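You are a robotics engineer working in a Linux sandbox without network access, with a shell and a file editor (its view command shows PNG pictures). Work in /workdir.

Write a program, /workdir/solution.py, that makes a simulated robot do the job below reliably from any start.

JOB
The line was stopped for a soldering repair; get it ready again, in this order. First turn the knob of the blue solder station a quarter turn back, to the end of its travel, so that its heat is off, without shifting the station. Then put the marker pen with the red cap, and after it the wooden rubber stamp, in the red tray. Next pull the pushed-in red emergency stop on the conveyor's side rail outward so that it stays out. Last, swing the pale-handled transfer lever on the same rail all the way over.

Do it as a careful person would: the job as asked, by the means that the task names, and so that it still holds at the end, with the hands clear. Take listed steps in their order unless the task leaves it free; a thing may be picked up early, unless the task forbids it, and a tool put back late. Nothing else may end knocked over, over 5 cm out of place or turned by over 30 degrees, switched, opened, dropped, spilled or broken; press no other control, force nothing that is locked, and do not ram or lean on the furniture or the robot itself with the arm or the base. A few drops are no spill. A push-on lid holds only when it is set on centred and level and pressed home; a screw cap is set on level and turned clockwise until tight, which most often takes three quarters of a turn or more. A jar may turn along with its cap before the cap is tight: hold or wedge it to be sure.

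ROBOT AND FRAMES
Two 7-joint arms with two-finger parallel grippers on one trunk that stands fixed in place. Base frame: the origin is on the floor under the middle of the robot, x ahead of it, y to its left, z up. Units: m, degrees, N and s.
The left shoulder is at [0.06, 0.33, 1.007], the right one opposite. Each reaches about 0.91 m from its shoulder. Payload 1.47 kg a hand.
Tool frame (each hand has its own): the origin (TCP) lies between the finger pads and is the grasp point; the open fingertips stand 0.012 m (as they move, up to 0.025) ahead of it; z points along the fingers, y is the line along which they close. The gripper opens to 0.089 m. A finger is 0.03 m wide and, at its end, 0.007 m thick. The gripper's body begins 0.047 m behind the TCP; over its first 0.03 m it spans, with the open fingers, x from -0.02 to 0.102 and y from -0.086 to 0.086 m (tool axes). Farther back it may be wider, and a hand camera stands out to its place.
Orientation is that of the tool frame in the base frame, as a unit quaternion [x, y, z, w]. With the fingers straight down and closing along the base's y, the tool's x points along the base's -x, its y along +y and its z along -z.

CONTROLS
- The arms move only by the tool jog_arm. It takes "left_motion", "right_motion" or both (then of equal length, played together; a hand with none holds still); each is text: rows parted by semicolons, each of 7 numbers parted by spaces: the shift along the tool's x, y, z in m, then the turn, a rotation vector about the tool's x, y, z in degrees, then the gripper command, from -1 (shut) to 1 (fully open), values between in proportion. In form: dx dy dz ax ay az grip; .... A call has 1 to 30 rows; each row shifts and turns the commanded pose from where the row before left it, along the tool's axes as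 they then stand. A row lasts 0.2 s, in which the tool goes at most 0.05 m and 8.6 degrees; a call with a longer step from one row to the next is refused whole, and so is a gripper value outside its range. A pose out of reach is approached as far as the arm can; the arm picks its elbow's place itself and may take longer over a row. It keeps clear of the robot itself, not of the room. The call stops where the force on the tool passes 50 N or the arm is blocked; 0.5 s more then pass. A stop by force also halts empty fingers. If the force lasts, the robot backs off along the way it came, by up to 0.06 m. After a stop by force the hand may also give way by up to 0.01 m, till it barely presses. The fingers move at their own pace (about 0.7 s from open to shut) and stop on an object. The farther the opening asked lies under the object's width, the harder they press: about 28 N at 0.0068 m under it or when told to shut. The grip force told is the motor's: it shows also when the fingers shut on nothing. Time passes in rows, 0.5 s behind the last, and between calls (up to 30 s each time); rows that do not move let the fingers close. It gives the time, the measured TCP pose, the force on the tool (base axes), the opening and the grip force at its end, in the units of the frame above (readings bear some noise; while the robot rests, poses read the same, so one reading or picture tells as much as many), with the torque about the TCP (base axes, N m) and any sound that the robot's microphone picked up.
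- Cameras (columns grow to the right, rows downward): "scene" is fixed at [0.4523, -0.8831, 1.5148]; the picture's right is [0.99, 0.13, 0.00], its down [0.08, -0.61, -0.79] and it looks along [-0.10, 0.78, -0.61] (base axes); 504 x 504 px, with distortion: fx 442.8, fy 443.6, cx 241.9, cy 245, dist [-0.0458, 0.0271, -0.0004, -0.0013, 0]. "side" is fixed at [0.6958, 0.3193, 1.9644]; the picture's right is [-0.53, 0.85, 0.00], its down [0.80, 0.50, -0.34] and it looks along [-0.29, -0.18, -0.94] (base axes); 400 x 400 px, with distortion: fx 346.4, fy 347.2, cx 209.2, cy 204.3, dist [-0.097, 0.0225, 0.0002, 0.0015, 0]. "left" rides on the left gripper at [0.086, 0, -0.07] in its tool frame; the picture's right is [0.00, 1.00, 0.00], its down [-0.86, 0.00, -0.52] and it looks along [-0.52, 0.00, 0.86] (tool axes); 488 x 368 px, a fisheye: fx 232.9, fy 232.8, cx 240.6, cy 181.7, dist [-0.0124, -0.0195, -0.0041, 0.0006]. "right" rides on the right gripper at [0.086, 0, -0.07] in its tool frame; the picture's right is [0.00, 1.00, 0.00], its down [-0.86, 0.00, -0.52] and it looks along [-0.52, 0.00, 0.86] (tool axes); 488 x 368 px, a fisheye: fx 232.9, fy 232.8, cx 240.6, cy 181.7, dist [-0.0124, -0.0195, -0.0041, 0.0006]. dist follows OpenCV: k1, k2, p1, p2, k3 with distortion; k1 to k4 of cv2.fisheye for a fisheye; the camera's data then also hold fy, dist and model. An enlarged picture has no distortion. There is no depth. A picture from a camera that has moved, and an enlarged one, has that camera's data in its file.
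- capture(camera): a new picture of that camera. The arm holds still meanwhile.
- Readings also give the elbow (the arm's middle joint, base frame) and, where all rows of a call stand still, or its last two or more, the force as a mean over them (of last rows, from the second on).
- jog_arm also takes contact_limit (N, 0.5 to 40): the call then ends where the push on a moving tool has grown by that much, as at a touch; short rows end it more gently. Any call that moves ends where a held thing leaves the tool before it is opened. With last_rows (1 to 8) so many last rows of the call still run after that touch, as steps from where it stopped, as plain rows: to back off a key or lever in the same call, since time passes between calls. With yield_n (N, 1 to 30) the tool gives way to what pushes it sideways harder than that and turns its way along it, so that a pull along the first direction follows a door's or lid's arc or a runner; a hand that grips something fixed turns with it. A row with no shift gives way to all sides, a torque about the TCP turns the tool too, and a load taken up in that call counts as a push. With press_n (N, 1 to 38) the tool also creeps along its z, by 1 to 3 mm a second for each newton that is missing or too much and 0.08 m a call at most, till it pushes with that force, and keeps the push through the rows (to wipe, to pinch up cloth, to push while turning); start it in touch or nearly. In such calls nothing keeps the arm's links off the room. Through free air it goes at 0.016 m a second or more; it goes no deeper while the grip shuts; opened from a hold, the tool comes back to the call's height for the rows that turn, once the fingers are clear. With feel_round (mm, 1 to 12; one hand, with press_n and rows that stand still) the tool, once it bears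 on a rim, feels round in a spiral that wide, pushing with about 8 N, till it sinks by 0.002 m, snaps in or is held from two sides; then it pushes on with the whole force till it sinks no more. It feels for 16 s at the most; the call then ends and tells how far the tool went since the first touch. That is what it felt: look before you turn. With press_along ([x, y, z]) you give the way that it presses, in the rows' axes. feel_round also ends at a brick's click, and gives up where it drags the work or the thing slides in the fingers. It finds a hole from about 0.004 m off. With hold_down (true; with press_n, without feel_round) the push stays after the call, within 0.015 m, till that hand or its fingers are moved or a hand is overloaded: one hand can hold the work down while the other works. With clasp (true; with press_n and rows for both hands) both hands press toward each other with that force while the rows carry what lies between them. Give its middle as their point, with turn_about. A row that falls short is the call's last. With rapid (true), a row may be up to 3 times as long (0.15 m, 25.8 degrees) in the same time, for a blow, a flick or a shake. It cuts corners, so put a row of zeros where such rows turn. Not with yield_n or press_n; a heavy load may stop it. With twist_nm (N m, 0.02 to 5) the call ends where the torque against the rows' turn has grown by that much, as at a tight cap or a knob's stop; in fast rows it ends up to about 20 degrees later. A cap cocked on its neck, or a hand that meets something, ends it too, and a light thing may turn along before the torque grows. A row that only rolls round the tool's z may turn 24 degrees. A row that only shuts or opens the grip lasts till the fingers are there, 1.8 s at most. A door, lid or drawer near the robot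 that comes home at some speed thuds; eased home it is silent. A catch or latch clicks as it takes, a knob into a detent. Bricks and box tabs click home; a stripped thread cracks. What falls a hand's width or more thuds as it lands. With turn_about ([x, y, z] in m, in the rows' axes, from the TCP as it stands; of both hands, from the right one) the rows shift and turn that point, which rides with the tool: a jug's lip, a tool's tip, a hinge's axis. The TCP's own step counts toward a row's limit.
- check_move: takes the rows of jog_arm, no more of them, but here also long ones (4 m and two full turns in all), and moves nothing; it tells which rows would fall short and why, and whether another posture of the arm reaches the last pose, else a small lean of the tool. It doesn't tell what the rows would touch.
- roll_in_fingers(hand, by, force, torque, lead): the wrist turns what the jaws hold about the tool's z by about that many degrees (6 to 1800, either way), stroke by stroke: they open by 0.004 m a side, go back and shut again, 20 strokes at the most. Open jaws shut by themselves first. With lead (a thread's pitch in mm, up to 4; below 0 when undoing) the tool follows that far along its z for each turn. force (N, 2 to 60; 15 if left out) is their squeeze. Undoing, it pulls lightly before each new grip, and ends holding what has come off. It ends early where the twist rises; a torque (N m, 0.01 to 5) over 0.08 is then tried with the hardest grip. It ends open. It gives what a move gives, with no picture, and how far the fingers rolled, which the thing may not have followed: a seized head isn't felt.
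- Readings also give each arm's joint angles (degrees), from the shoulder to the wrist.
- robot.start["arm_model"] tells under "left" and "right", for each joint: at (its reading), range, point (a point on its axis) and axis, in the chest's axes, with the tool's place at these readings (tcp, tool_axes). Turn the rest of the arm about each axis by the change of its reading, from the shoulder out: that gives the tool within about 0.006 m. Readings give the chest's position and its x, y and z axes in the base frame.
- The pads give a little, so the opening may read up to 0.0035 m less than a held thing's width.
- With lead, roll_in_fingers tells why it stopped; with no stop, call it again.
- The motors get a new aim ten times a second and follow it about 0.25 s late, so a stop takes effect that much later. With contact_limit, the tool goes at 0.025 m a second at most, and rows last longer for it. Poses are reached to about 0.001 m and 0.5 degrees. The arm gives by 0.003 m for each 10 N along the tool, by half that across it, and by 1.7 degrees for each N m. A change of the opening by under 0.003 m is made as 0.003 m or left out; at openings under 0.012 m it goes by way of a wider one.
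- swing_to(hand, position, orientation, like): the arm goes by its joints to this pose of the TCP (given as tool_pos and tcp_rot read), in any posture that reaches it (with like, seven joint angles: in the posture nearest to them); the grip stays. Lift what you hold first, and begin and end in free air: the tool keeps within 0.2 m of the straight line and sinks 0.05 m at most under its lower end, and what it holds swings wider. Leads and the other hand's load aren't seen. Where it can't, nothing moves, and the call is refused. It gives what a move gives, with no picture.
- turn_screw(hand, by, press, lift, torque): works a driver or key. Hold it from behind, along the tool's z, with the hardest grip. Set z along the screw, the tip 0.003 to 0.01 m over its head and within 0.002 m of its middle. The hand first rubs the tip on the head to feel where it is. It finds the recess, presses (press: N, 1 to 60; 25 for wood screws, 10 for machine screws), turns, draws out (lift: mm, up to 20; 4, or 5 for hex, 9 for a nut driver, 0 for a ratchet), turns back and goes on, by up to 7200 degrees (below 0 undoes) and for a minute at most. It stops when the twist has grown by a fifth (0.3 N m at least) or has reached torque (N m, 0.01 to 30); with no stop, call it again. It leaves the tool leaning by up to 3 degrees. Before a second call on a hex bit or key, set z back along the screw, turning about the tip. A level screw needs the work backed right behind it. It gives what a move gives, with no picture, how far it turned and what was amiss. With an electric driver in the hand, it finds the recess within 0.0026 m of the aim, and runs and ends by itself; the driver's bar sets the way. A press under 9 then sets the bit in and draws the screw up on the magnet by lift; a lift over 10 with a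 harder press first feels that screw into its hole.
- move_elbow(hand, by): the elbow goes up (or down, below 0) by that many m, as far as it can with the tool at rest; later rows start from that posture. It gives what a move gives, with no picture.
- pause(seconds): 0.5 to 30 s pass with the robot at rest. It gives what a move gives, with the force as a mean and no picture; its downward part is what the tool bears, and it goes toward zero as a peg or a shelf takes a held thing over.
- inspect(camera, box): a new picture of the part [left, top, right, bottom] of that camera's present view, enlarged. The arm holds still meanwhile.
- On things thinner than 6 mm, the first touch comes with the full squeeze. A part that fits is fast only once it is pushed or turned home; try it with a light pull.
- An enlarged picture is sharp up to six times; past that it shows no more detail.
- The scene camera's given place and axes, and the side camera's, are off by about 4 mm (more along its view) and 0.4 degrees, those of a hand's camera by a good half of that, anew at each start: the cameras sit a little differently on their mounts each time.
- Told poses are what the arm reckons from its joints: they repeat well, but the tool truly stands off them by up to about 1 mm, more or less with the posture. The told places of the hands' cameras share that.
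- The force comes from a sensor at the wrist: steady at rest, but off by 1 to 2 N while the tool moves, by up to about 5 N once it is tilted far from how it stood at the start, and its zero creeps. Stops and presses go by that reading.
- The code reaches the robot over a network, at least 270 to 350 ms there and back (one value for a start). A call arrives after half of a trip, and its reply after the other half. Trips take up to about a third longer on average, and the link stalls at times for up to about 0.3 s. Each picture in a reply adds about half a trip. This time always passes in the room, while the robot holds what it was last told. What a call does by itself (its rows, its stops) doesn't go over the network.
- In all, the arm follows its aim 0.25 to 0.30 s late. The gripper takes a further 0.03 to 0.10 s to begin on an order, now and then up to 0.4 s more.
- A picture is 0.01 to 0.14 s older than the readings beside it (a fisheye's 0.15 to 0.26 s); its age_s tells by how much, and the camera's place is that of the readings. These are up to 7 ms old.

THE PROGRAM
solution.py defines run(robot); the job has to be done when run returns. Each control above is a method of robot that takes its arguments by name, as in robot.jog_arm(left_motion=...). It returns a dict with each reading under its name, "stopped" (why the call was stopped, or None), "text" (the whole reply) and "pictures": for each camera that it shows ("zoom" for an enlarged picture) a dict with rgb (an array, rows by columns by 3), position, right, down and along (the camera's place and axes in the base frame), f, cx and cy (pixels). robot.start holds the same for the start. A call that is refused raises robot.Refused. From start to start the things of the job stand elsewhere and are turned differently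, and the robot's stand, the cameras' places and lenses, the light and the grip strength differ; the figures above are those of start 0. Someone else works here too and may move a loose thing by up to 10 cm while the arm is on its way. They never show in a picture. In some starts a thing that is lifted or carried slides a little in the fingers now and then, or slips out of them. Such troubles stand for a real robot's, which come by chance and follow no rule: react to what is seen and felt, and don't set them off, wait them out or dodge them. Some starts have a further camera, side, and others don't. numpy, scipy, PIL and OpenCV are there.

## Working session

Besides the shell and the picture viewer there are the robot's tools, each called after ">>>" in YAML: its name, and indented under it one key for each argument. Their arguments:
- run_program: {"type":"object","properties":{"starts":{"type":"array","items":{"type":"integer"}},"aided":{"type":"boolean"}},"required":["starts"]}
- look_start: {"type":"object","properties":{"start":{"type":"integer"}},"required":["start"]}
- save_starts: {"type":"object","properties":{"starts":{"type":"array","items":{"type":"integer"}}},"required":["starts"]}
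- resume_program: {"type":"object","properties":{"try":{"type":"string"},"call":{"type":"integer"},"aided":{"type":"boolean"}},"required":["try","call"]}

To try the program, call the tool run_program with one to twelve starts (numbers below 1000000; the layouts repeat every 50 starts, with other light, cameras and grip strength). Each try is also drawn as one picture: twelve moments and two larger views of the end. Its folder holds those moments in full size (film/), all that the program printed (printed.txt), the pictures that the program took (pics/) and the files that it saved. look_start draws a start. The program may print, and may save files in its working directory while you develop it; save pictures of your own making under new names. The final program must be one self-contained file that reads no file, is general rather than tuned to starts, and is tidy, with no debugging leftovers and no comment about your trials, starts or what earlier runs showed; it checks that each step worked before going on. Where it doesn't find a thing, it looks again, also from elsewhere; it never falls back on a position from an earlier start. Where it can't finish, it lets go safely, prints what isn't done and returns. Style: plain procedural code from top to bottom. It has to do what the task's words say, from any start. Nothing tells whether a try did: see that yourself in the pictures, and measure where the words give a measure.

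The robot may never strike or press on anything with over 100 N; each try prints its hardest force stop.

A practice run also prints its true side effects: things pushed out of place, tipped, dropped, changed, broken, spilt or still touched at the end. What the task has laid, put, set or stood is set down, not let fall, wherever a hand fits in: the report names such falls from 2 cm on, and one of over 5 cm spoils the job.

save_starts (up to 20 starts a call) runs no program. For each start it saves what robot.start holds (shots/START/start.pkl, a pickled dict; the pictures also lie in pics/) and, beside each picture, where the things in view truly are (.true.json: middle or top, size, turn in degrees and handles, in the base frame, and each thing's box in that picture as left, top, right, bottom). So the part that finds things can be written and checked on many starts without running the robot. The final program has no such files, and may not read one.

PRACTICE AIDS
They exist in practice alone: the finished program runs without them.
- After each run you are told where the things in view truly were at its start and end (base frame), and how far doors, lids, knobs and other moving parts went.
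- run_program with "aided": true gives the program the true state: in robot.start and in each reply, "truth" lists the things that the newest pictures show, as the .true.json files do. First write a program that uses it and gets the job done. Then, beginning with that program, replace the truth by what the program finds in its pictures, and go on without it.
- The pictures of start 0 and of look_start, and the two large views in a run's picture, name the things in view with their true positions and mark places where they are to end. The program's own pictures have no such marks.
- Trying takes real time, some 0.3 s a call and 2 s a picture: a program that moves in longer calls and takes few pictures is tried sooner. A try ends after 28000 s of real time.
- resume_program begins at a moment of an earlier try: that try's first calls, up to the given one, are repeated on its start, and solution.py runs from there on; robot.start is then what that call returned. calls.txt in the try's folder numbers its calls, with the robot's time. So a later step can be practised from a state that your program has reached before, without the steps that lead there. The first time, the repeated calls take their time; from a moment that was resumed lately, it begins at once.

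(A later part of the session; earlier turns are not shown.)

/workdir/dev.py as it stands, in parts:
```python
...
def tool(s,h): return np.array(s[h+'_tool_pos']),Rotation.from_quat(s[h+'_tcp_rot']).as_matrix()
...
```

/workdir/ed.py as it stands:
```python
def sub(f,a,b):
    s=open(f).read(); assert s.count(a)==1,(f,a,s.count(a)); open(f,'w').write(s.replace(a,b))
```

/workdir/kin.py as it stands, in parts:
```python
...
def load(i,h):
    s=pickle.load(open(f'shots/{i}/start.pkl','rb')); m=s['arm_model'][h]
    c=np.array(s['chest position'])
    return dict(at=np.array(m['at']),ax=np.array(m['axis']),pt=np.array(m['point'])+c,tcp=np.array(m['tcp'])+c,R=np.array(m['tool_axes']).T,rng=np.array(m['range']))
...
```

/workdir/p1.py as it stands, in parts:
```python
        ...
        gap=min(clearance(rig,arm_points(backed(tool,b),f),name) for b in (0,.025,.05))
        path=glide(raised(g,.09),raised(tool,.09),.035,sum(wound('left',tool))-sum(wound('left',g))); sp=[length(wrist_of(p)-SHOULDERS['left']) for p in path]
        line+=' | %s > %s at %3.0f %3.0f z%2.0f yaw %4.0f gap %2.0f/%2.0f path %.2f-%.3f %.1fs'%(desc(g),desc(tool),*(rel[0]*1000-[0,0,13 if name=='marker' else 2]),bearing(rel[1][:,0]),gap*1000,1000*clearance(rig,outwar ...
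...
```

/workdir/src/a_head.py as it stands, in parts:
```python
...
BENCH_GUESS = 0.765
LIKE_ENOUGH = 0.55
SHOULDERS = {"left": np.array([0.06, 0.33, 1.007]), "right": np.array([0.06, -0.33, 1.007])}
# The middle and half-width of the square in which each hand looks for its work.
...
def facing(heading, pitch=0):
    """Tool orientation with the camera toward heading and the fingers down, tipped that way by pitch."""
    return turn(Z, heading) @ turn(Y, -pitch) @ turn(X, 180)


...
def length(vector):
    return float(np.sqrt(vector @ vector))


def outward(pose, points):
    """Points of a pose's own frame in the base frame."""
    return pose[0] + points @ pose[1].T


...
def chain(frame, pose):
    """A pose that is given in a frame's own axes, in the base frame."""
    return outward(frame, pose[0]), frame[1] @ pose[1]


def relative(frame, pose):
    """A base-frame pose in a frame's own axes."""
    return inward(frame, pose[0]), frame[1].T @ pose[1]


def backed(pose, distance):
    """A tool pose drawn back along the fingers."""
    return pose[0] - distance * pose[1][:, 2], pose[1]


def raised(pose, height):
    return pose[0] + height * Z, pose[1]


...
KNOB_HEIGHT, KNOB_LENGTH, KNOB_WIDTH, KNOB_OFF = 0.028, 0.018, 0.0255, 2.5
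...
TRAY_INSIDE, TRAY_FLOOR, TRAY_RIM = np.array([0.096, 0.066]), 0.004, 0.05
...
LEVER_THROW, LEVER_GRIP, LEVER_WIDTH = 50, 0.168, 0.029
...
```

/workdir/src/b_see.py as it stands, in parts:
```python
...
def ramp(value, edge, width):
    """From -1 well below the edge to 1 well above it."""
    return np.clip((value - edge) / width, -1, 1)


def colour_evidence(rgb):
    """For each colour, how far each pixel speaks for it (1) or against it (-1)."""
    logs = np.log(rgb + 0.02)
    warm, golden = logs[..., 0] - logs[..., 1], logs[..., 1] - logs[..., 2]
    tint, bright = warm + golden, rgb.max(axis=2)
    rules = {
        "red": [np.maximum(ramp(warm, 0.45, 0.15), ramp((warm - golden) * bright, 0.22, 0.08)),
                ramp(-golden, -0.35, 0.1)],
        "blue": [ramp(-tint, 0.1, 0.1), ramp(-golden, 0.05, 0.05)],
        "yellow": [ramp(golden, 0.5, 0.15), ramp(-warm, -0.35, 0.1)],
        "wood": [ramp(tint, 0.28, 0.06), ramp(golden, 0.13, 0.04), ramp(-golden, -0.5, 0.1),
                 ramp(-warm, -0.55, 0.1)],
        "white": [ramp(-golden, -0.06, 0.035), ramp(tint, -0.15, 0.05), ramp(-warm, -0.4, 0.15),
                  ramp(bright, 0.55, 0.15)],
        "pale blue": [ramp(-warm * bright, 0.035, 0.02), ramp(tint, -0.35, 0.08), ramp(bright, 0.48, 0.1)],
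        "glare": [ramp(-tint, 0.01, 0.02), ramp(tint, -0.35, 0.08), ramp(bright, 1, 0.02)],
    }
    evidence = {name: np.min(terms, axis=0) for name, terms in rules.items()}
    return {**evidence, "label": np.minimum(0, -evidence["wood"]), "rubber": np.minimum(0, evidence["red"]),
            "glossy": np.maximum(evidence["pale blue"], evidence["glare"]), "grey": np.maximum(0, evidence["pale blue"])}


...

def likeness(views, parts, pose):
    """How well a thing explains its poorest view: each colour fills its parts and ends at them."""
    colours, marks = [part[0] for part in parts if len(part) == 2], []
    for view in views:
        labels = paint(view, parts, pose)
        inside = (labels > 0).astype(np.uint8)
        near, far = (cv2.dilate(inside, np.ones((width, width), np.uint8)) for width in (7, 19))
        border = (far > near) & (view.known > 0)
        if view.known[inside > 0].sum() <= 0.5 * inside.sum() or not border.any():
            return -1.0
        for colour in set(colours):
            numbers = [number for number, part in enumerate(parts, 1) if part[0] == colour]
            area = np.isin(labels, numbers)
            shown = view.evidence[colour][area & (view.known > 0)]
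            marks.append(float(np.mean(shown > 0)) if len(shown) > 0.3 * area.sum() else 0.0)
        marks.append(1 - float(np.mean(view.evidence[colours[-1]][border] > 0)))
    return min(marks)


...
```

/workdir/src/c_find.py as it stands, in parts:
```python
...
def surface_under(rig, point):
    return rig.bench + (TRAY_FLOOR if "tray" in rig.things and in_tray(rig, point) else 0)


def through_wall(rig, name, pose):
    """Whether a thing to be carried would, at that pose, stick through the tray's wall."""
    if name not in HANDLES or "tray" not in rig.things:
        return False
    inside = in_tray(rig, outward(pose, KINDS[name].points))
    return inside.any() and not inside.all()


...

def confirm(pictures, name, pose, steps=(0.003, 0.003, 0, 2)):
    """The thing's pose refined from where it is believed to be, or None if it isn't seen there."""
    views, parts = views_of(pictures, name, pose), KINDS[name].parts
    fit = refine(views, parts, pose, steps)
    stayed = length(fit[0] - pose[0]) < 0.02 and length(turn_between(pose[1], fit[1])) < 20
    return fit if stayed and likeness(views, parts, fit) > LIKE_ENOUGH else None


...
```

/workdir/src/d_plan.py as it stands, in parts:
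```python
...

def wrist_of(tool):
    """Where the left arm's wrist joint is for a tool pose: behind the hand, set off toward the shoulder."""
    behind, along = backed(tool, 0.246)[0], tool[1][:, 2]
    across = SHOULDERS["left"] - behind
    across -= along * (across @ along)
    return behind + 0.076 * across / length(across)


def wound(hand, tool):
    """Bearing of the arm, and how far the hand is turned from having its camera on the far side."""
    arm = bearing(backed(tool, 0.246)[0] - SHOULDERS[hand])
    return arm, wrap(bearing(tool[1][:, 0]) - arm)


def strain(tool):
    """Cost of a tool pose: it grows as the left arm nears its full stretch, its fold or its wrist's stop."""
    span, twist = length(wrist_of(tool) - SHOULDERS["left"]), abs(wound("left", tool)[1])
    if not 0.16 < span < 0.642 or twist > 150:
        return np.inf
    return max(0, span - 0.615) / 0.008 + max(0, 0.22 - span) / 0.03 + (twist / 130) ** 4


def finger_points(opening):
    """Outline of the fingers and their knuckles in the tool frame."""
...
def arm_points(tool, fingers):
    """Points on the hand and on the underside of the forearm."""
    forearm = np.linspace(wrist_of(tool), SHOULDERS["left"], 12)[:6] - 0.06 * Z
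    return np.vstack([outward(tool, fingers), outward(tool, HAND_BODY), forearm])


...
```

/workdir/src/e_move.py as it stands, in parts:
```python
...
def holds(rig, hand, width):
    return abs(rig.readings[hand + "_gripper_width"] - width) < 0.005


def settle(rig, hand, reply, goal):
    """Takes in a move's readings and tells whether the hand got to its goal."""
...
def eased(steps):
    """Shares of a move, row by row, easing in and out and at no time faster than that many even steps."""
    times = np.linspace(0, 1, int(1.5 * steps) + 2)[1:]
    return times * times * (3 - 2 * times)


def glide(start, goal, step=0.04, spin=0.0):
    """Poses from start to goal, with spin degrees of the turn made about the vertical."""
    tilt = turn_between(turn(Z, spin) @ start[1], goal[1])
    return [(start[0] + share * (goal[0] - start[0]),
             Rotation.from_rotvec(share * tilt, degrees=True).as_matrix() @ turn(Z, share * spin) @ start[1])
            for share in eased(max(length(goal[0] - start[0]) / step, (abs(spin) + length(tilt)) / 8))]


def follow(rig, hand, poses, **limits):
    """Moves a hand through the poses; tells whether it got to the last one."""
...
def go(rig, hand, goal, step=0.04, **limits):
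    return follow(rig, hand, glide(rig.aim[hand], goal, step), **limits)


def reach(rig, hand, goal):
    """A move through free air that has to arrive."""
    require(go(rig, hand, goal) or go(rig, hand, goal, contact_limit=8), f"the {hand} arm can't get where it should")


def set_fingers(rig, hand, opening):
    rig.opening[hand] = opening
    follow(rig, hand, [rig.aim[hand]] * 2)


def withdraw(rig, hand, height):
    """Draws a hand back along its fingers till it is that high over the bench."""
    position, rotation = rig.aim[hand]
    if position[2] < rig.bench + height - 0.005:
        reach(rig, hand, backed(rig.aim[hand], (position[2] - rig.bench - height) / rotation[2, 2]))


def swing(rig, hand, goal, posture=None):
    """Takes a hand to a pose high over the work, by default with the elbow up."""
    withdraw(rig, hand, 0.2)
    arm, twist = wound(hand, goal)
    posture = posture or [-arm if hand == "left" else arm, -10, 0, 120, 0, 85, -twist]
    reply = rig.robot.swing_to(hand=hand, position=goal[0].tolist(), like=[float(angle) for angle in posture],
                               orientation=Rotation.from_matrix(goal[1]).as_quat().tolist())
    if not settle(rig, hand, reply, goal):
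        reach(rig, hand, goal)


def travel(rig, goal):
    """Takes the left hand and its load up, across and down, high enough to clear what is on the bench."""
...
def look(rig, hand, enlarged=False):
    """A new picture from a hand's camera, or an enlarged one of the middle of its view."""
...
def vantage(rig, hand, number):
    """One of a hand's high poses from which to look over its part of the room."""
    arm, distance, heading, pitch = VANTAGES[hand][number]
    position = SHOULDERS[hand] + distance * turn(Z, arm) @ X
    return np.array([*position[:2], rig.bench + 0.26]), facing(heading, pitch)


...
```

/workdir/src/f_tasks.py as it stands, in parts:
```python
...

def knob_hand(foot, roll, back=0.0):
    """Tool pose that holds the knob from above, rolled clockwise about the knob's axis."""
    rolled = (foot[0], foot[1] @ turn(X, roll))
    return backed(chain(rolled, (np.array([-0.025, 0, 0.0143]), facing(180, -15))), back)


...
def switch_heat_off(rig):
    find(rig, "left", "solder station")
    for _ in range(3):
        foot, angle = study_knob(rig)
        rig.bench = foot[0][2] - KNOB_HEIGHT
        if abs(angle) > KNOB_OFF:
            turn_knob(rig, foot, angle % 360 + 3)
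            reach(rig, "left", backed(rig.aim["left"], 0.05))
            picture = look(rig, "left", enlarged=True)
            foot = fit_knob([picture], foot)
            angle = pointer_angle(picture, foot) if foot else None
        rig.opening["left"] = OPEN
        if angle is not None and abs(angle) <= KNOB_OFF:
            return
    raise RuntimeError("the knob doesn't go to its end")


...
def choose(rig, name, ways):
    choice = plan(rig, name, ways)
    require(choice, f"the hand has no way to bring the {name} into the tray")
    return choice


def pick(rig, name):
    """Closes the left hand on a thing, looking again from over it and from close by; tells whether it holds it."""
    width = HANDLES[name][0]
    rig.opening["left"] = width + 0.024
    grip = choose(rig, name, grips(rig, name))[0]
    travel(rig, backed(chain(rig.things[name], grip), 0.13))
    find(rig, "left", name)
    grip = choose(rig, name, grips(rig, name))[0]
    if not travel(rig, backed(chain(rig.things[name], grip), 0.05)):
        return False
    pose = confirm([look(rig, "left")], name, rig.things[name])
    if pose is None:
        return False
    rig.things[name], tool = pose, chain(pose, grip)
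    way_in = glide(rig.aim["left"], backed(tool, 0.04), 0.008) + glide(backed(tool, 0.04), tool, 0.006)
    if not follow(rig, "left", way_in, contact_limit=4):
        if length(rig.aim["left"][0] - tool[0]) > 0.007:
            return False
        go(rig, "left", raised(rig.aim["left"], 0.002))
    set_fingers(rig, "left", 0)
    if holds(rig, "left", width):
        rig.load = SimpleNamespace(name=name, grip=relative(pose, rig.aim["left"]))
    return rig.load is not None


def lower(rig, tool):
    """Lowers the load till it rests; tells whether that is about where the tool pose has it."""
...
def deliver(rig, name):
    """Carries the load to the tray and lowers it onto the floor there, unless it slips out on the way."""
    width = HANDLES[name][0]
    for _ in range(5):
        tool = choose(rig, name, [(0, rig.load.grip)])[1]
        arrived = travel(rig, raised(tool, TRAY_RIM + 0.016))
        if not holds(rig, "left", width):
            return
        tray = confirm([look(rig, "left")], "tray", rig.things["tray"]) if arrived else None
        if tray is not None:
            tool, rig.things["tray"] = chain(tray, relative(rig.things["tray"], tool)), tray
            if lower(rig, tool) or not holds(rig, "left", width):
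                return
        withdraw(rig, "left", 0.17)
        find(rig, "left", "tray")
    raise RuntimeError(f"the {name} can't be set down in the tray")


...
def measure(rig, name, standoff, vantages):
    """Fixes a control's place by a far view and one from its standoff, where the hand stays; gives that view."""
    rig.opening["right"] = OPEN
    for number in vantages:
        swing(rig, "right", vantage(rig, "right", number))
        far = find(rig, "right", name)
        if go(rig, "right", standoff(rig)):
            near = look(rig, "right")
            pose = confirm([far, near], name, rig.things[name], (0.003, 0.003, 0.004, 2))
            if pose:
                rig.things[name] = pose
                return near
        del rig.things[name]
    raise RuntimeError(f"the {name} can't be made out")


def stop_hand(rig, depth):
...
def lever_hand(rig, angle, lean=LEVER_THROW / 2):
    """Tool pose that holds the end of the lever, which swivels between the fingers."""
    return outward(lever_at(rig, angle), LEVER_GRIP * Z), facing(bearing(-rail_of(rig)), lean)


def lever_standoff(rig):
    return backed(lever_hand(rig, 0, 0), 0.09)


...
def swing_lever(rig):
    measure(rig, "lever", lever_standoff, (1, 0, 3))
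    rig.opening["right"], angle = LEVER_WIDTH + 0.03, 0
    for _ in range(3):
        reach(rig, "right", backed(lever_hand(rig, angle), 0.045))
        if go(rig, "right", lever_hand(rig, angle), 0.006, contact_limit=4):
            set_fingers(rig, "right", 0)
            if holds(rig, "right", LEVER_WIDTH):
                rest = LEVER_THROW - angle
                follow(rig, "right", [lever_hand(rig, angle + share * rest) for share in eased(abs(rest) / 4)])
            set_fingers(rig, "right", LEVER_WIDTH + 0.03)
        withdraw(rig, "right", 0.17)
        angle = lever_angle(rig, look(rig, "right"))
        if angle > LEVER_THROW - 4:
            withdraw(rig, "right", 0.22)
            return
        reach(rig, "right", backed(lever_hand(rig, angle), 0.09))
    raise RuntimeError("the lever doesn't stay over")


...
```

View /workdir/start0/pics/000_scene.png

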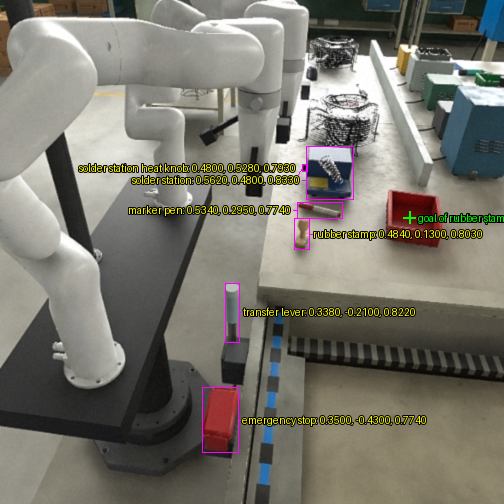

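```bash
cd /workdir && grep -n -B12 -A14 STOPPED runs/009_start11/printed.txt | cut -c1-260 | head -90; grep -h "fit_knob" runs/00[89]*/printed.txt | awk '{print $4}' | tr '\n' ' '
```

```text
45- 24 capture look<find<pick
46-       confirm solder station None like -1.00
47-       spot solder station None
48-       confirm tray None like -1.00
49-       spot tray None
50-       spot marker [0.4847 0.2356 0.7702] yaw -141.5 err [-2.3 -3.4] like 0.98
51-       confirm stamp [0.6184 0.1667 0.765 ] yaw -9.5 err [-1.6 -0.3] like 0.94
52-       plan tilt 0 twist 54 at [0.7147 0.3356 0.7955] in tray [-0.0008  0.0119  0.0305]
53- 25 t 59.5 l jog_a r6 travel<pick<put_in_tray p[0.4851, 0.2348, 0.8381] F[-0.2, -0.4, 0.3] w0.0410 J[-55, 13, 68, 134, -18, 42, 65]
54- 26 capture look<pick<put_in_tray
55-       confirm marker [0.4839 0.2343 0.7702] yaw -141.6 err [-3.1 -4.7] like 0.97
56- 27 t 63.6 l jog_a r13 pick<put_in_tray<put_marker_in_tray p[0.4844, 0.234, 0.7888] F[0.1, 1.2, 2.2] w0.0406 J[-44, 21, 56, 135, -30, 37, 73]
57: 28 t 65.2 l jog_a r2 set_fingers<pick<put_in_tray p[0.4838, 0.233, 0.7904] F[-0.1, 0.4, 1.8] w0.0168 J[-44, 21, 56, 135, -30, 37, 73] STOPPED stopped in row 1 (left hand): the force on the tool passed its limit at 50 N (the readings are from after the stop
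58-       settle NOT ARRIVED by [-0.1462 -1.3016  2.6835] [-0.1  0.1  0.3]
59-       plan tilt 0 twist 54 at [0.7149 0.3343 0.7982] in tray [-0.0014  0.0107  0.0332]
60- 29 t 69.8 l jog_a r18 travel<deliver<put_in_tray p[0.7158, 0.334, 0.864] F[0.1, 0.1, -0.1] w0.0164 J[-27, 51, 44, 71, -34, 71, 71] TRUTH pen=[[0.718, 0.339, 0.849], -126.0, 1]
61- 30 capture look<deliver<put_in_tray TRUTH pen=[[0.717, 0.339, 0.849], -126.0, 1]
62-       look IN HAND off by (tool axes) [ 3.8 -1.  -5.2] yaw -126 vs -126.0 tilt 1
63-       confirm tray [0.7213 0.3249 0.765 ] yaw 34.3 err [-0.7 -1.1] like 0.90
64- 31 t 74.5 l jog_a r15 lower<deliver<put_in_tray p[0.7151, 0.3327, 0.8059] F[0.3, -0.1, -0.2] w0.0164 J[-26, 55, 41, 74, -36, 64, 72] TRUTH pen=[[0.717, 0.338, 0.791], -126.0, 1]
65- 32 t 77.6 l jog_a r11 lower<deliver<put_in_tray p[0.7151, 0.3328, 0.7931] F[0.6, 0.1, 2.5] w0.0164 J[-26, 56, 40, 74, -36, 63, 72] TRUTH pen=[[0.717, 0.338, 0.778], -126.0, 1] tray=[[0.722, 0.326, 0.79], 35.0, 0]
66- 33 t 79.1 l jog_a r2 set_fingers<let_go<put_in_tray p[0.7146, 0.3324, 0.7924] F[0.0, -0.1, 1.7] w0.0304 J[-26, 55, 40, 75, -36, 63, 72] TRUTH pen=[[0.717, 0.338, 0.778], -126.0, 0] tray=[[0.722, 0.326, 0.79], 34.0, 0]
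67- 34 t 81.1 l jog_a r5 reach<withdraw<let_go p[0.7154, 0.3331, 0.9103] F[0.2, 0.0, -0.6] w0.0304 J[-26, 48, 44, 67, -32, 77, 69]
68- 35 capture look<find<put_in_tray
69-       confirm solder station None like 0.53
70-       spot solder station [0.4292 0.5298 0.7612] yaw 0.0 err [-8.8  2.8] like 0.52
71-       confirm tray [0.7196 0.3246 0.765 ] yaw 34.3 err [-2.4 -1.4] like 0.96
0.792 0.7903] 0.7936] 0.7932] 0.7935] 0.7921] 0.7935] 0.7928] 0.7902] 0.7943] 0.7914] 0.794 0.7931] 0.79 0.7892] 0.793 0.7933] 0.7911] 0.7936] 0.7923] 0.7936] 0.7904] 0.7931] 0.7916] 0.7922] 0.7901] 0.7929] 0.7912] 0.7935] 0.7952] 0.7928] 0.7958] 0.7939] 0.7918] 0.7936] 0.7949] 
```

```bash
cd /workdir && sed -n '/ 36 t/,$p' runs/009_start19/printed.txt | cut -c1-260 | head -50; grep -n "lever" runs/009_start10/printed.txt | cut -c1-240 | tail -32
```

```text
 36 t 84.9 l jog_a r17 travel<pick<put_in_tray p[0.4468, 0.0363, 0.95] F[-0.1, -0.5, 0.4] w0.0547 J[6, -7, 28, 132, 23, 39, -49]
 37 capture look<find<pick
       confirm solder station None like -1.00
       spot solder station None
       confirm tray [0.8006 0.2143 0.765 ] yaw 32.1 err [5.6 3.3] like 0.97
       confirm marker [0.8094 0.2055 0.7778] yaw -167.9 err [7.4 0.5] like 0.73
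       spot stamp [ 0.4666 -0.0071  0.7648] yaw -34.5 err [ 1.6 -1.1] like 0.94
       plan tilt 28 twist -26 at [0.8111 0.2517 0.8324] in tray [0.0288 0.0261 0.0674]
 38 t 89.1 l jog_a r5 travel<pick<put_in_tray p[0.454, 0.0167, 0.8714] F[0.3, -0.3, 0.4] w0.0547 J[9, 4, 29, 139, 40, 16, -63]
 39 capture look<pick<put_in_tray
       confirm stamp [ 0.4668 -0.0063  0.7648] yaw -34.3 err [ 1.8 -0.3] like 0.95
 40 t 93.2 l jog_a r12 pick<put_in_tray<put_stamp_in_tray p[0.4646, -0.0032, 0.8275] F[0.2, 0.1, 0.1] w0.0547 J[11, 15, 29, 136, 38, 8, -63]
 41 t 94.9 l jog_a r2 set_fingers<pick<put_in_tray p[0.4645, -0.0032, 0.8277] F[0.5, -0.3, 0.4] w0.0316 J[12, 15, 29, 136, 38, 7, -62] TRUTH stamp=[[0.466, -0.005, 0.804], 147.0, 0]
       plan tilt 28 twist -26 at [0.8111 0.2517 0.8324] in tray [0.0288 0.0261 0.0674]
 42 t 97.3 l jog_a r24 travel<deliver<put_in_tray p[0.4817, 0.0092, 0.8975] F[0.1, -0.7, 0.1] w0.0000 J[11, 5, 25, 133, 31, 20, -55] STOPPED stopped in row 7 (left hand): the held thing left the tool; the commanded pose is now the measured one TRUTH stamp=[[0.
       settle NOT ARRIVED by [-329.4239 -242.4706   -0.9147] [  0.2  -0.2 -34.9]
 43 t 99.0 l jog_a r2 set_fingers<let_go<put_in_tray p[0.4817, 0.0091, 0.8976] F[0.2, -0.4, 0.1] w0.0439 J[11, 5, 25, 133, 31, 20, -55] TRUTH stamp=[[0.584, 0.008, 0.781], 34.0, 90]
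 44 t100.1 l jog_a r1 reach<withdraw<let_go p[0.477, 0.0177, 0.9143] F[0.0, -0.2, -0.2] w0.0439 J[11, 1, 24, 134, 32, 23, -55]
 45 capture look<find<put_in_tray
       confirm solder station None like -1.00
       spot solder station None
       confirm tray [0.7991 0.2141 0.765 ] yaw 32.0 err [4.1 3.1] like 0.97
       confirm marker [0.8079 0.2061 0.7778] yaw -166.9 err [5.9 1.1] like 0.67
       spot stamp [0.5634 0.0401 0.7803] yaw 34.0 LYING err [-20.6  32.1] like 0.94
       plan None
Stopped: the hand has no way to bring the stamp into the tray. Not done: put the stamp in the tray; pull the emergency stop out; swing the lever over
 46 t103.7 l jog_a r2 set_fingers<stand_down p[0.477, 0.0175, 0.9145] F[0.0, -0.3, -0.1] w0.0588 J[11, 1, 24, 134, 32, 23, -55]
 47 t105.3 l jog_a r3 reach<withdraw<stand_down p[0.4644, 0.0414, 0.9648] F[-0.1, 0.1, 0.0] w0.0588 J[9, -9, 22, 135, 33, 33, -55]
 48 t106.6 r jog_a r2 set_fingers<stand_down p[0.3301, -0.5193, 1.0249] F[-0.2, -0.3, 0.2] w0.0887 J[-36, -29, 1, 135, 0, 74, 54]
1: TRUTH knob=[[0.43, 0.528, 0.793], 90.0] pen=[[0.416, 0.105, 0.774], -113.0, 0] tray=[[0.623, 0.243, 0.79], -97.0, 0] stamp=[[0.767, 0.051, 0.803], -145.0, 0] stop=[[0.3, -0.43, 0.774], 0.012] lever=[[0.288, -0.21, 0.822], 0.0] station=[[
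129: 63 t135.7 r swing r1 swing<measure<swing_lever p[0.3661, -0.2059, 1.0255] F[0.1, -0.3, -0.5] w0.0884 J[21, -29, 1, 134, 0, 75, 112]
131:       spot lever [ 0.2877 -0.2119  0.7001] yaw 2.0 err [-0.3 -1.9] like 0.95
132: 65 t138.0 r jog_a r4 measure<swing_lever p[0.2872, -0.212, 0.958] F[0.0, 0.0, -0.1] w0.0884 J[22, -44, 5, 155, 3, 70, 114]
133: 66 capture look<measure<swing_lever
134:       confirm lever [ 0.2883 -0.2119  0.7001] yaw 4.0 err [ 0.3 -1.9] like 0.95
135: 67 t140.4 r jog_a r5 reach<swing_lever p[0.2887, -0.1925, 0.909] F[0.2, -0.8, -0.5] w0.0584 J[19, -25, 25, 149, -9, 70, 134]
136: 68 t143.7 r jog_a r12 swing_lever p[0.2879, -0.2121, 0.8681] F[-0.1, -0.7, -0.5] w0.0584 J[17, -23, 25, 155, -11, 62, 135]
137: 69 t145.4 r jog_a r2 set_fingers<swing_lever p[0.2881, -0.212, 0.8681] F[0.6, -0.4, -0.3] w0.0292 J[17, -23, 25, 155, -11, 62, 136]
138: 70 t150.1 r jog_a r19 swing_lever p[0.2883, -0.0819, 0.8092] F[-0.4, 1.4, 2.3] w0.0292 J[20, 8, 35, 137, -21, 60, 161] heard: click TRUTH lever=[[0.288, -0.119, 0.781], 48.4]
139: 71 t151.5 r jog_a r2 set_fingers<swing_lever p[0.2881, -0.0834, 0.8082] F[-0.1, -1.2, -0.5] w0.0588 J[20, 8, 35, 137, -21, 60, 161] TRUTH lever=[[0.288, -0.117, 0.779], 49.4]
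140: 72 t153.7 r jog_a r6 reach<withdraw<swing_lever p[0.2879, -0.024, 0.9346] F[0.1, -1.1, -0.5] w0.0588 J[23, 3, 38, 118, -14, 82, 157]
141: 73 capture look<swing_lever
142:       lever_angle 46
143: 74 t155.4 r jog_a r2 reach<swing_lever p[0.2884, -0.0529, 0.8989] F[-0.1, -0.5, -0.1] w0.0588 J[22, 1, 37, 127, -14, 75, 155]
144: 75 t156.8 r jog_a r2 reach<swing_lever p[0.2881, -0.072, 0.8583] F[0.2, -0.6, -0.1] w0.0588 J[21, 2, 36, 133, -16, 67, 156]
145: 76 t160.2 r jog_a r12 swing_lever p[0.2887, -0.0913, 0.8166] F[0.4, -0.7, -0.2] w0.0588 J[21, 5, 34, 138, -20, 60, 159]
146: 77 t161.9 r jog_a r2 set_fingers<swing_lever p[0.2882, -0.0909, 0.8166] F[0.0, -0.5, -0.2] w0.0296 J[21, 5, 34, 138, -20, 60, 159] TRUTH lever=[[0.288, -0.117, 0.779], 49.5]
147: 78 t163.2 r jog_a r2 swing_lever p[0.2883, -0.0886, 0.8135] F[-5.3, -17.6, 20.5] w0.0292 J[21, 6, 34, 138, -20, 60, 160] TRUTH lever=[[0.288, -0.116, 0.778], 50.0]
148: 79 t165.5 r jog_a r2 set_fingers<swing_lever p[0.2882, -0.0884, 0.8131] F[0.1, -0.9, -0.4] w0.0588 J[21, 6, 34, 138, -20, 60, 160]
150: 80 t167.6 r jog_a r6 reach<withdraw<swing_lever p[0.2884, -0.0256, 0.93] F[0.1, -1.0, -0.6] w0.0588 J[24, 3, 37, 119, -14, 81, 156]
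152: 81 t168.9 r jog_a r1 reach<withdraw<swing_lever p[0.2878, -0.0324, 0.9357] F[0.1, -0.7, -0.3] w0.0588 J[24, 2, 37, 120, -13, 81, 155]
153: 82 capture look<swing_lever
154:       lever_angle 47
155: 83 t170.8 r jog_a r3 reach<withdraw<swing_lever p[0.288, -0.0087, 0.985] F[0.3, -1.0, -0.7] w0.0588 J[25, 4, 38, 110, -13, 90, 156]
156:Done: swing the lever over
```

```bash
cd /workdir && cp -r src src_bak1 && python - <<'E'
from ed import sub
sub('src/a_head.py','LIKE_ENOUGH = 0.55\n','SWING_HEIGHT = 0.3\nLIKE_ENOUGH = 0.55\n')
sub('src/b_see.py','"glare": [ramp(-tint, 0.01, 0.02),','"glare": [ramp(-tint, -0.015, 0.015),')
sub('src/b_see.py','def likeness(views, parts, pose):','def likeness(views, parts, pose, least_share=0.5):')
sub('src/b_see.py','<= 0.5 * inside.sum() or','<= least_share * inside.sum() or')
sub('src/b_see.py','if len(shown) > 0.3 * area.sum() else 0.0)','if len(shown) > 0.6 * least_share * area.sum() else 0.0)')
sub('src/c_find.py','def confirm(pictures, name, pose, steps=(0.003, 0.003, 0, 2)):','def confirm(pictures, name, pose, steps=(0.003, 0.003, 0, 2), least_share=0.5):')
sub('src/c_find.py','likeness(views, parts, fit) > LIKE_ENOUGH else None','likeness(views, parts, fit, least_share) > LIKE_ENOUGH else None')
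sub('src/d_plan.py','''def wrist_of(tool):
    """Where the left arm's wrist joint is for a tool pose: behind the hand, set off toward the shoulder."""
    behind, along = backed(tool, 0.246)[0], tool[1][:, 2]
    across = SHOULDERS["left"] - behind
''','''def wrist_of(hand, tool):
    """Where an arm's wrist joint is for a tool pose: behind the hand, set off toward the shoulder."""
    behind, along = backed(tool, 0.246)[0], tool[1][:, 2]
    across = SHOULDERS[hand] - behind
''')
sub('src/d_plan.py','length(wrist_of(tool) - SHOULDERS["left"]), abs','length(wrist_of("left", tool) - SHOULDERS["left"]), abs')
sub('src/d_plan.py','np.linspace(wrist_of(tool), SHOULDERS','np.linspace(wrist_of("left", tool), SHOULDERS')
sub('src/e_move.py','''def withdraw(rig, hand, height):
    """Draws a hand back along its fingers till it is that high over the bench."""
    position, rotation = rig.aim[hand]
    if position[2] < rig.bench + height - 0.005:
        reach(rig, hand, backed(rig.aim[hand], (position[2] - rig.bench - height) / rotation[2, 2]))
''','''def drawn_up(rig, hand, pose, height):
    """A tool pose drawn back along the fingers to at least that height over the bench, and in to the arm's reach."""
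    pose = backed(pose, max(0, (pose[0][2] - rig.bench - height) / pose[1][2, 2]))
    arm = wrist_of(hand, pose) - SHOULDERS[hand]
    excess = max(0, 1 - np.sqrt(0.635 ** 2 - arm[2] ** 2) / length(arm[:2]))
    return pose[0] - excess * arm * [1, 1, 0], pose[1]


def withdraw(rig, hand, height):
    if rig.aim[hand][0][2] < rig.bench + height - 0.01:
        reach(rig, hand, drawn_up(rig, hand, rig.aim[hand], height))
''')
sub('src/e_move.py','''    """Takes a hand to a pose high over the work, by default with the elbow up."""
    withdraw(rig, hand, 0.2)
    arm, twist = wound(hand, goal)
    posture = posture or [-arm if hand == "left" else arm, -10, 0, 120, 0, 85, -twist]
    reply = rig.robot.swing_to(hand=hand, position=goal[0].tolist(), like=[float(angle) for angle in posture],
                               orientation=Rotation.from_matrix(goal[1]).as_quat().tolist())
    if not settle(rig, hand, reply, goal):
        reach(rig, hand, goal)
''','''    """Takes a hand to a pose by its joints, high over the work and by default with the elbow up."""
    withdraw(rig, hand, SWING_HEIGHT)
    high = drawn_up(rig, hand, goal, SWING_HEIGHT)
    arm, twist = wound(hand, high)
    posture = posture or [-arm if hand == "left" else arm, -10, 0, 120, 0, 85, -twist]
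    reply = rig.robot.swing_to(hand=hand, position=high[0].tolist(), like=[float(angle) for angle in posture],
                               orientation=Rotation.from_matrix(high[1]).as_quat().tolist())
    if not settle(rig, hand, reply, high) or length(goal[0] - high[0]) > 0.01:
        reach(rig, hand, goal)
''')
sub('src/e_move.py','rig.bench + 0.26]), facing(heading, pitch)','rig.bench + SWING_HEIGHT]), facing(heading, pitch)')
sub('src/f_tasks.py','''def knob_hand(foot''','''def knob_hand(foot''') if False else None
E
sed -i 's/wrist_of(tool)/wrist_of("left",tool)/; s/wrist_of(p)/wrist_of("left",p)/' p1.py
cat c2.py; cat t3.py; cat t7.py; cat geo.py | head -40
```

```text
from dev import *
ims=[]
for i in range(20):
    T=geo.truth(i); line='%2d'%i
    for name,K in KINDS.items():
        h='right' if name in('emergency stop','lever') else 'left'
        pic=startpic(i,h); t0=time.time()
        pose=spot(pic,name,SimpleNamespace(bench=0.765,things={}),(FIELDS[h][0],LEVEL),FIELDS[h][1])
        dt=time.time()-t0; tp=truepose(T,name); parts=K.parts
        v=plan_view(pic,tp[0]+tp[1]@K.telltales[0][1],K.size)
        if pose is None: line+=' | %s NONE (%.2f)     '%(name[:4],likeness([v],parts,tp)); ims.append(showview(v,parts,tp,pic,1,f'{i} {name}'))
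        else:
            e=turn_between(tp[1],pose[1]); yaw=e[2] if name in('marker','solder station') else wrap(2*e[2])/2
            line+=' | %s %4.0f %4.0f %4.0f%s %.2f %.1fs'%(name[:4],*((pose[0]-tp[0])[:2]*1000),yaw if name!='lever' else 0,' ' if pose[1][2,2]>0.9 else 'L',likeness([v],parts,pose),dt)
            if length((pose[0]-tp[0])[:2])>0.015 or pose[1][2,2]<0.9: ims.append(showview(v,parts,pose,pic,1,f'{i} {name} wrong'))
    print(line)
cv2.imwrite('v/c2.png',mont(ims[:28],4))
from dev import *
import ast
for d in sorted(glob.glob('runs/00[78]*')):
    run=os.path.basename(d)
    txt=open(d+'/printed.txt').read()
    piv=ast.literal_eval(re.search(r'lever=(\[\[.*?\], [-\d.]+\])',txt)[1])[0]; piv=np.array([piv[0],piv[1],0.70])
    info=runinfo(run)
    for n,(call,w) in info.items():
        if not glob.glob(f'{d}/pics/{n:03d}_right.png'): continue
        p=runpic(run,n,'right')
        last=n==max(info) and 'Done: swing' in txt
        pose=(piv,turn(X,-50) if last else LEVEL)
        v=views_of([p],'lever',pose); f=refine(v,LEVER,pose,(0.003,0.003,0,0))
        lab=paint(v[0],LEVER,f); k=v[0].known>0
        sh=[np.mean(v[0].evidence[c][(lab==i)&k]>0) if ((lab==i)&k).any() else -1 for i,c in ((1,'pale blue'),(3,'glossy'))]
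        rig=SimpleNamespace(bench=0.765,things={})
        s=spot(p,'lever',rig,(FIELDS['right'][0],LEVEL),FIELDS['right'][1])
        print(run,call,'last' if last else '    ','like %.2f shaft %.2f top %.2f'%(likeness(v,LEVER,f),*sh),(f[0]-piv)[:2]*1000,'spot',None if s is None else ((s[0]-piv)[:2]*1000).round(0))
from dev import *
ims=[]
for run,call,piv in (('009_start10',73,(0.2883,-0.2119,0.7001)),('009_start9',73,(0.2881,-0.2123,0.7006)),('009_start5',76,(0.2407,-0.2107,0.7004))):
    p=callpic(run,call,'right')
    at=lambda a:(np.array(piv),turn(X,-a))
    v=views_of([p],'lever',at(25))
    print([round(gain(v,LEVER,at(a))*1e4,1) for a in range(40,57)])
    ims.append(np.hstack([cv2.resize(p['rgb'][:,:,::-1],None,fx=400/368,fy=400/368),showview(v[0],LEVER,at(49.4),p)]))
cv2.imwrite('v/a.png',np.vstack(ims))
import numpy as np,cv2,json,glob,pickle
def loadpic(f):
    d=json.load(open(f[:-4]+'.json')); d={k:(np.array(v) if isinstance(v,list) else v) for k,v in d.items()}
    d['rgb']=cv2.imread(f)[:,:,::-1].copy(); return d
def truth(i):
    T={}
    for f in glob.glob(f'shots/{i}/pics/*.true.json'):
        for t in json.load(open(f))['things']: T[t['name']]=t
    return T
def start(i): return pickle.load(open(f'shots/{i}/start.pkl','rb'))
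def project(c,P):
    A=np.array([c['right'],c['down'],c['along']]); v=(np.asarray(P,float)-c['position'])@A.T
    x,y,z=v[...,0],v[...,1],v[...,2]
    if c.get('model')=='fisheye':
        r=np.hypot(x,y)+1e-12; t=np.arctan2(r,z); k=c['dist']; td=t*(1+k[0]*t**2+k[1]*t**4+k[2]*t**6+k[3]*t**8); a,b=x/r*td,y/r*td
    else:
        a,b=x/z,y/z
        if 'dist' in c:
            k=c['dist']; r2=a*a+b*b; g=1+k[0]*r2+k[1]*r2*r2+k[4]*r2**3
            a,b=a*g+2*k[2]*a*b+k[3]*(r2+2*a*a),b*g+k[2]*(r2+2*b*b)+2*k[3]*a*b
    return np.stack([c['f']*a+c['cx'],c.get('fy',c['f'])*b+c['cy']],-1)
def ortho(c,o,u,v,nu,nv,res):
    U,V=np.meshgrid((np.arange(nu)-nu/2)*res,(np.arange(nv)-nv/2)*res)
    P=np.array(o)+U[...,None]*np.array(u)+V[...,None]*np.array(v)
    uv=project(c,P).astype(np.float32)
    im=cv2.remap(c['rgb'],uv[...,0],uv[...,1],cv2.INTER_CUBIC)[:,:,::-1].copy()
    step=int(round(0.01/res))
    for i in range(nu//2%step,nu,step):
        for j in range(nv//2%step,nv,step): cv2.circle(im,(i,j),2 if (i==nu//2 and j==nv//2) else 1,(0,255,0) if (i==nu//2 or j==nv//2) else (255,255,0),-1)
    return im
```

```bash
cd /workdir && python - <<'E'
from ed import sub
F='src/f_tasks.py'
sub('src/c_find.py','''def through_wall(''','''def set_bench(rig, height):
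    """Takes a measured height for the bench and for what stands on it."""
    rig.things = {name: raised(pose, height - rig.bench) for name, pose in rig.things.items()}
    rig.bench = height


def through_wall(''')
sub(F,'        rig.bench = foot[0][2] - KNOB_HEIGHT\n','        set_bench(rig, foot[0][2] - KNOB_HEIGHT)\n')
sub(F,'''def pick(rig, name):''','''def close_in(rig, tool):
    """Brings the open fingers round a thing, by touch where they come near the surface; tells whether they are."""
    fingers, surface = finger_points(rig.opening["left"]), surface_under(rig, tool[0])
    by_touch = outward(tool, fingers)[:, 2].min() < surface + 0.007
    start, goal = backed(tool, 0.04), raised(tool, -0.008 if by_touch else 0)
    way_in = glide(rig.aim["left"], start, 0.008) + glide(start, tool, 0.006)
    if by_touch:
        way_in += glide(tool, goal, 0.002)
    touched = not follow(rig, "left", way_in, contact_limit=4)
    if rig.aim["left"][0][2] > tool[0][2] + 0.007:
        return False
    if by_touch:
        set_bench(rig, rig.bench + outward(rig.aim["left"], fingers)[:, 2].min() - surface)
    return not (touched or by_touch) or go(rig, "left", raised(rig.aim["left"], 0.0035))


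def pick(rig, name):''')
sub(F,'''    rig.things[name], tool = pose, chain(pose, grip)
    way_in = glide(rig.aim["left"], backed(tool, 0.04), 0.008) + glide(backed(tool, 0.04), tool, 0.006)
    if not follow(rig, "left", way_in, contact_limit=4):
        if length(rig.aim["left"][0] - tool[0]) > 0.007:
            return False
        go(rig, "left", raised(rig.aim["left"], 0.002))
    set_fingers(rig, "left", 0)
    if holds(rig, "left", width):
        rig.load = SimpleNamespace(name=name, grip=relative(pose, rig.aim["left"]))
''','''    rig.things[name] = pose
    if close_in(rig, chain(pose, grip)):
        set_fingers(rig, "left", 0)
        if holds(rig, "left", width):
            rig.load = SimpleNamespace(name=name, grip=relative(rig.things[name], rig.aim["left"]))
''')
sub(F,'''    for _ in range(5):
        tool = choose(rig, name, [(0, rig.load.grip)])[1]
        arrived = travel(rig, raised(tool, TRAY_RIM + 0.016))
        if not holds(rig, "left", width):
            return
        tray = confirm([look(rig, "left")], "tray", rig.things["tray"]) if arrived else None
        if tray is not None:
            tool, rig.things["tray"] = chain(tray, relative(rig.things["tray"], tool)), tray
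            if lower(rig, tool) or not holds(rig, "left", width):
                return
''','''    for attempt in range(5):
        tool = choose(rig, name, [(0, rig.load.grip)])[1]
        arrived = travel(rig, raised(tool, TRAY_RIM + 0.016))
        if not holds(rig, "left", width):
            return
        tray = confirm([look(rig, "left")], "tray", rig.things["tray"], least_share=0.3) if arrived else None
        if tray:
            tool, rig.things["tray"] = chain(tray, relative(rig.things["tray"], tool)), tray
        if arrived and (tray or attempt) and (lower(rig, tool) or not holds(rig, "left", width)):
            return
''')
sub(F,'''                rest = LEVER_THROW - angle
                follow(rig, "right", [lever_hand(rig, angle + share * rest) for share in eased(abs(rest) / 4)])
''','''                near = max(angle, LEVER_THROW - 5)
                if follow(rig, "right", lever_arc(rig, angle, near, 4)):
                    follow(rig, "right", lever_arc(rig, near, LEVER_THROW + 4, 1), contact_limit=7)
''')
sub(F,'''def lever_standoff(rig):''','''def lever_arc(rig, first, last, step):
    return [lever_hand(rig, first + share * (last - first)) for share in eased(abs(last - first) / step)]


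def lever_standoff(rig):''')
sub(F,'''        if angle > LEVER_THROW - 4:
            withdraw(rig, "right", 0.22)
''','''        if angle > LEVER_THROW - 5:
            withdraw(rig, "right", 0.22)
''')
E
python t7.py; python c2.py
```

```text
[6.3, 7.4, 8.5, 9.5, 10.5, 11.4, 11.9, 12.2, 12.4, 12.1, 11.2, 10.2, 9.1, 7.9, 7.1, 6.3, 5.7]
[6.9, 7.8, 8.8, 9.8, 10.5, 11.4, 12.0, 13.0, 13.6, 14.0, 14.1, 13.5, 13.0, 12.4, 11.9, 11.3, 10.8]
[6.1, 7.0, 8.1, 9.1, 10.0, 10.9, 11.7, 12.1, 12.4, 12.6, 12.3, 11.9, 11.1, 10.5, 9.9, 9.4, 8.8]
 0 | sold   -0    1    0  0.84 0.1s | tray   -2    0    0  0.99 0.0s | mark   -2   -1    1  0.69 0.3s | stam   -3   -0    2  0.94 0.6s | emer    1   -3   -0  0.99 0.0s | leve    1   -1    0  1.00 0.0s
 1 | sold    2    4    0  0.85 0.0s | tray   -2    0   -1  0.98 0.0s | mark   -1    1   -0  0.88 0.2s | stam   -1   -1   -4  0.83 1.2s | emer    1    0    0  0.99 0.1s | leve    1   -1    0  1.00 0.0s
 2 | sold    0   -2    0  0.86 0.0s | tray    1   -2    0  0.99 0.0s | mark   -1   -2   -0  0.92 0.3s | stam   -1   -2   -2  0.91 0.6s | emer   -1   -3    0  0.99 0.0s | leve    0    0    0  0.82 0.0s
 3 | sold    1   -2    0  0.83 0.0s | tray    1   -1    1  0.99 0.0s | mark    0   -3    0  0.91 0.2s | stam   -3   -3    1  0.91 0.6s | emer   -0    0    0  0.99 0.0s | leve    0    0    0  0.95 0.0s
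 4 | sold    2    0    0  0.87 0.0s | tray    3   -3    0  0.99 0.0s | mark   -0   -1   -0  0.92 0.2s | stam    2   -1   10  0.88 0.6s | emer   -1   -2    0  0.99 0.0s | leve NONE (-1.00)     
 5 | sold   -0    3    0  0.87 0.1s | tray   -1    0    0  0.99 0.0s | mark    1    1   -1  0.89 0.2s | stam   -2    2    2  0.93 0.6s | emer   -1   -2   -2  0.98 0.0s | leve NONE (-1.00)     
 6 | sold   -0    0    0  0.83 0.1s | tray   -2   -1    0  0.99 0.0s | mark   -1   -1   -0  0.89 0.3s | stam   -2   -0    9  0.89 0.7s | emer    2    1    0  0.99 0.0s | leve    1    1    0  0.97 0.0s
 7 | sold    3    0   -0  0.84 0.1s | tray    3   -2    0  0.99 0.0s | mark    1    1   -1  0.87 0.2s | stam   -1   -1   -2  0.91 0.6s | emer   -1    2    0  0.99 0.1s | leve   -1    1    0  0.99 0.1s
 8 | sold    1    2    0  0.84 0.0s | tray NONE (-1.00)      | mark   -1   -1    0  0.91 0.2s | stam   -1   -1   -6  0.82 0.7s | emer    1    0   -2  0.99 0.0s | leve NONE (-1.00)     
 9 | sold    1   -1    0  0.86 0.0s | tray   -1   -2    0  0.98 0.0s | mark   -0   -1   -1  0.89 0.3s | stam   -3   -2    0  0.95 0.7s | emer   -1   -2    0  1.00 0.0s | leve   -1   -1    0  1.00 0.0s
10 | sold   -1    3    0  0.84 0.0s | tray   -1   -0   -0  0.99 0.0s | mark   -2   -1    1  0.92 0.2s | stam   -5    1   -9  0.84 0.7s | emer   -2   -2    0  1.00 0.0s | leve    1    1    0  0.88 0.0s
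11 | sold    2   -1    0  0.84 0.0s | tray    2   -2    0  0.99 0.0s | mark    1   -1    0  0.90 0.3s | stam   -1   -1   -0  0.92 1.9s | emer    0    1    0  0.99 0.0s | leve   -0    1    0  0.99 0.0s
12 | sold    0    2   -1  0.86 0.0s | tray   -4   -1    0  0.97 0.0s | mark   -2   -1   -1  0.93 0.2s | stam   -5    1    1  0.90 0.6s | emer   -2   -3    0  1.00 0.0s | leve NONE (-1.00)     
13 | sold   -2    1    0  0.59 0.0s | tray   -2    3    0  0.99 0.0s | mark   -1    3   -0  0.93 0.1s | stam   -2    2    2  0.92 0.6s | emer    1    2    1  0.98 0.0s | leve NONE (-1.00)     
14 | sold    0   -2    0  0.84 0.0s | tray   -1   -1    0  0.97 0.0s | mark   -1   -2   -1  0.92 0.3s | stam   -3   -0   -2  0.84 1.2s | emer   -0   -1    0  1.00 0.1s | leve   -0   -1    0  1.00 0.0s
15 | sold   -0    2    0  0.83 0.1s | tray   -0    1   -0  0.96 0.0s | mark    0    1   -0  0.91 0.2s | stam    0    1    5  0.84 1.3s | emer    1   -2    1  0.99 0.0s | leve   -1   -1    0  0.99 0.1s
16 | sold    1    4    0  0.85 0.0s | tray   -2    1    0  0.99 0.0s | mark   -3    3   -1  0.90 0.2s | stam   -6   -1    0  0.88 0.7s | emer   -2    0    0  0.99 0.0s | leve   -1   -0    0  1.00 0.0s
17 | sold    3    4    0  0.84 0.0s | tray    3    1   -1  0.99 0.0s | mark    1    1   -1  0.85 0.2s | stam   -1    1    0  0.95 1.2s | emer   -1   -3    0  0.99 0.0s | leve   -1   -0    0  0.99 0.0s
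18 | sold    0   -0    0  0.87 0.0s | tray    1   -1   -0  0.99 0.0s | mark   -2   -1    0  0.94 0.3s | stam   -3   -2    2  0.93 0.6s | emer    0    2    0  0.91 0.0s | leve NONE (-1.00)     
19 | sold   -1   -3    0  0.83 0.0s | tray   -5   -4    0  0.98 0.0s | mark   -3   -3    0  0.89 0.3s | stam   -4   -5   -7  0.86 0.6s | emer   -2   -0    0  0.99 0.0s | leve   -1    1    0  1.00 0.0s
```

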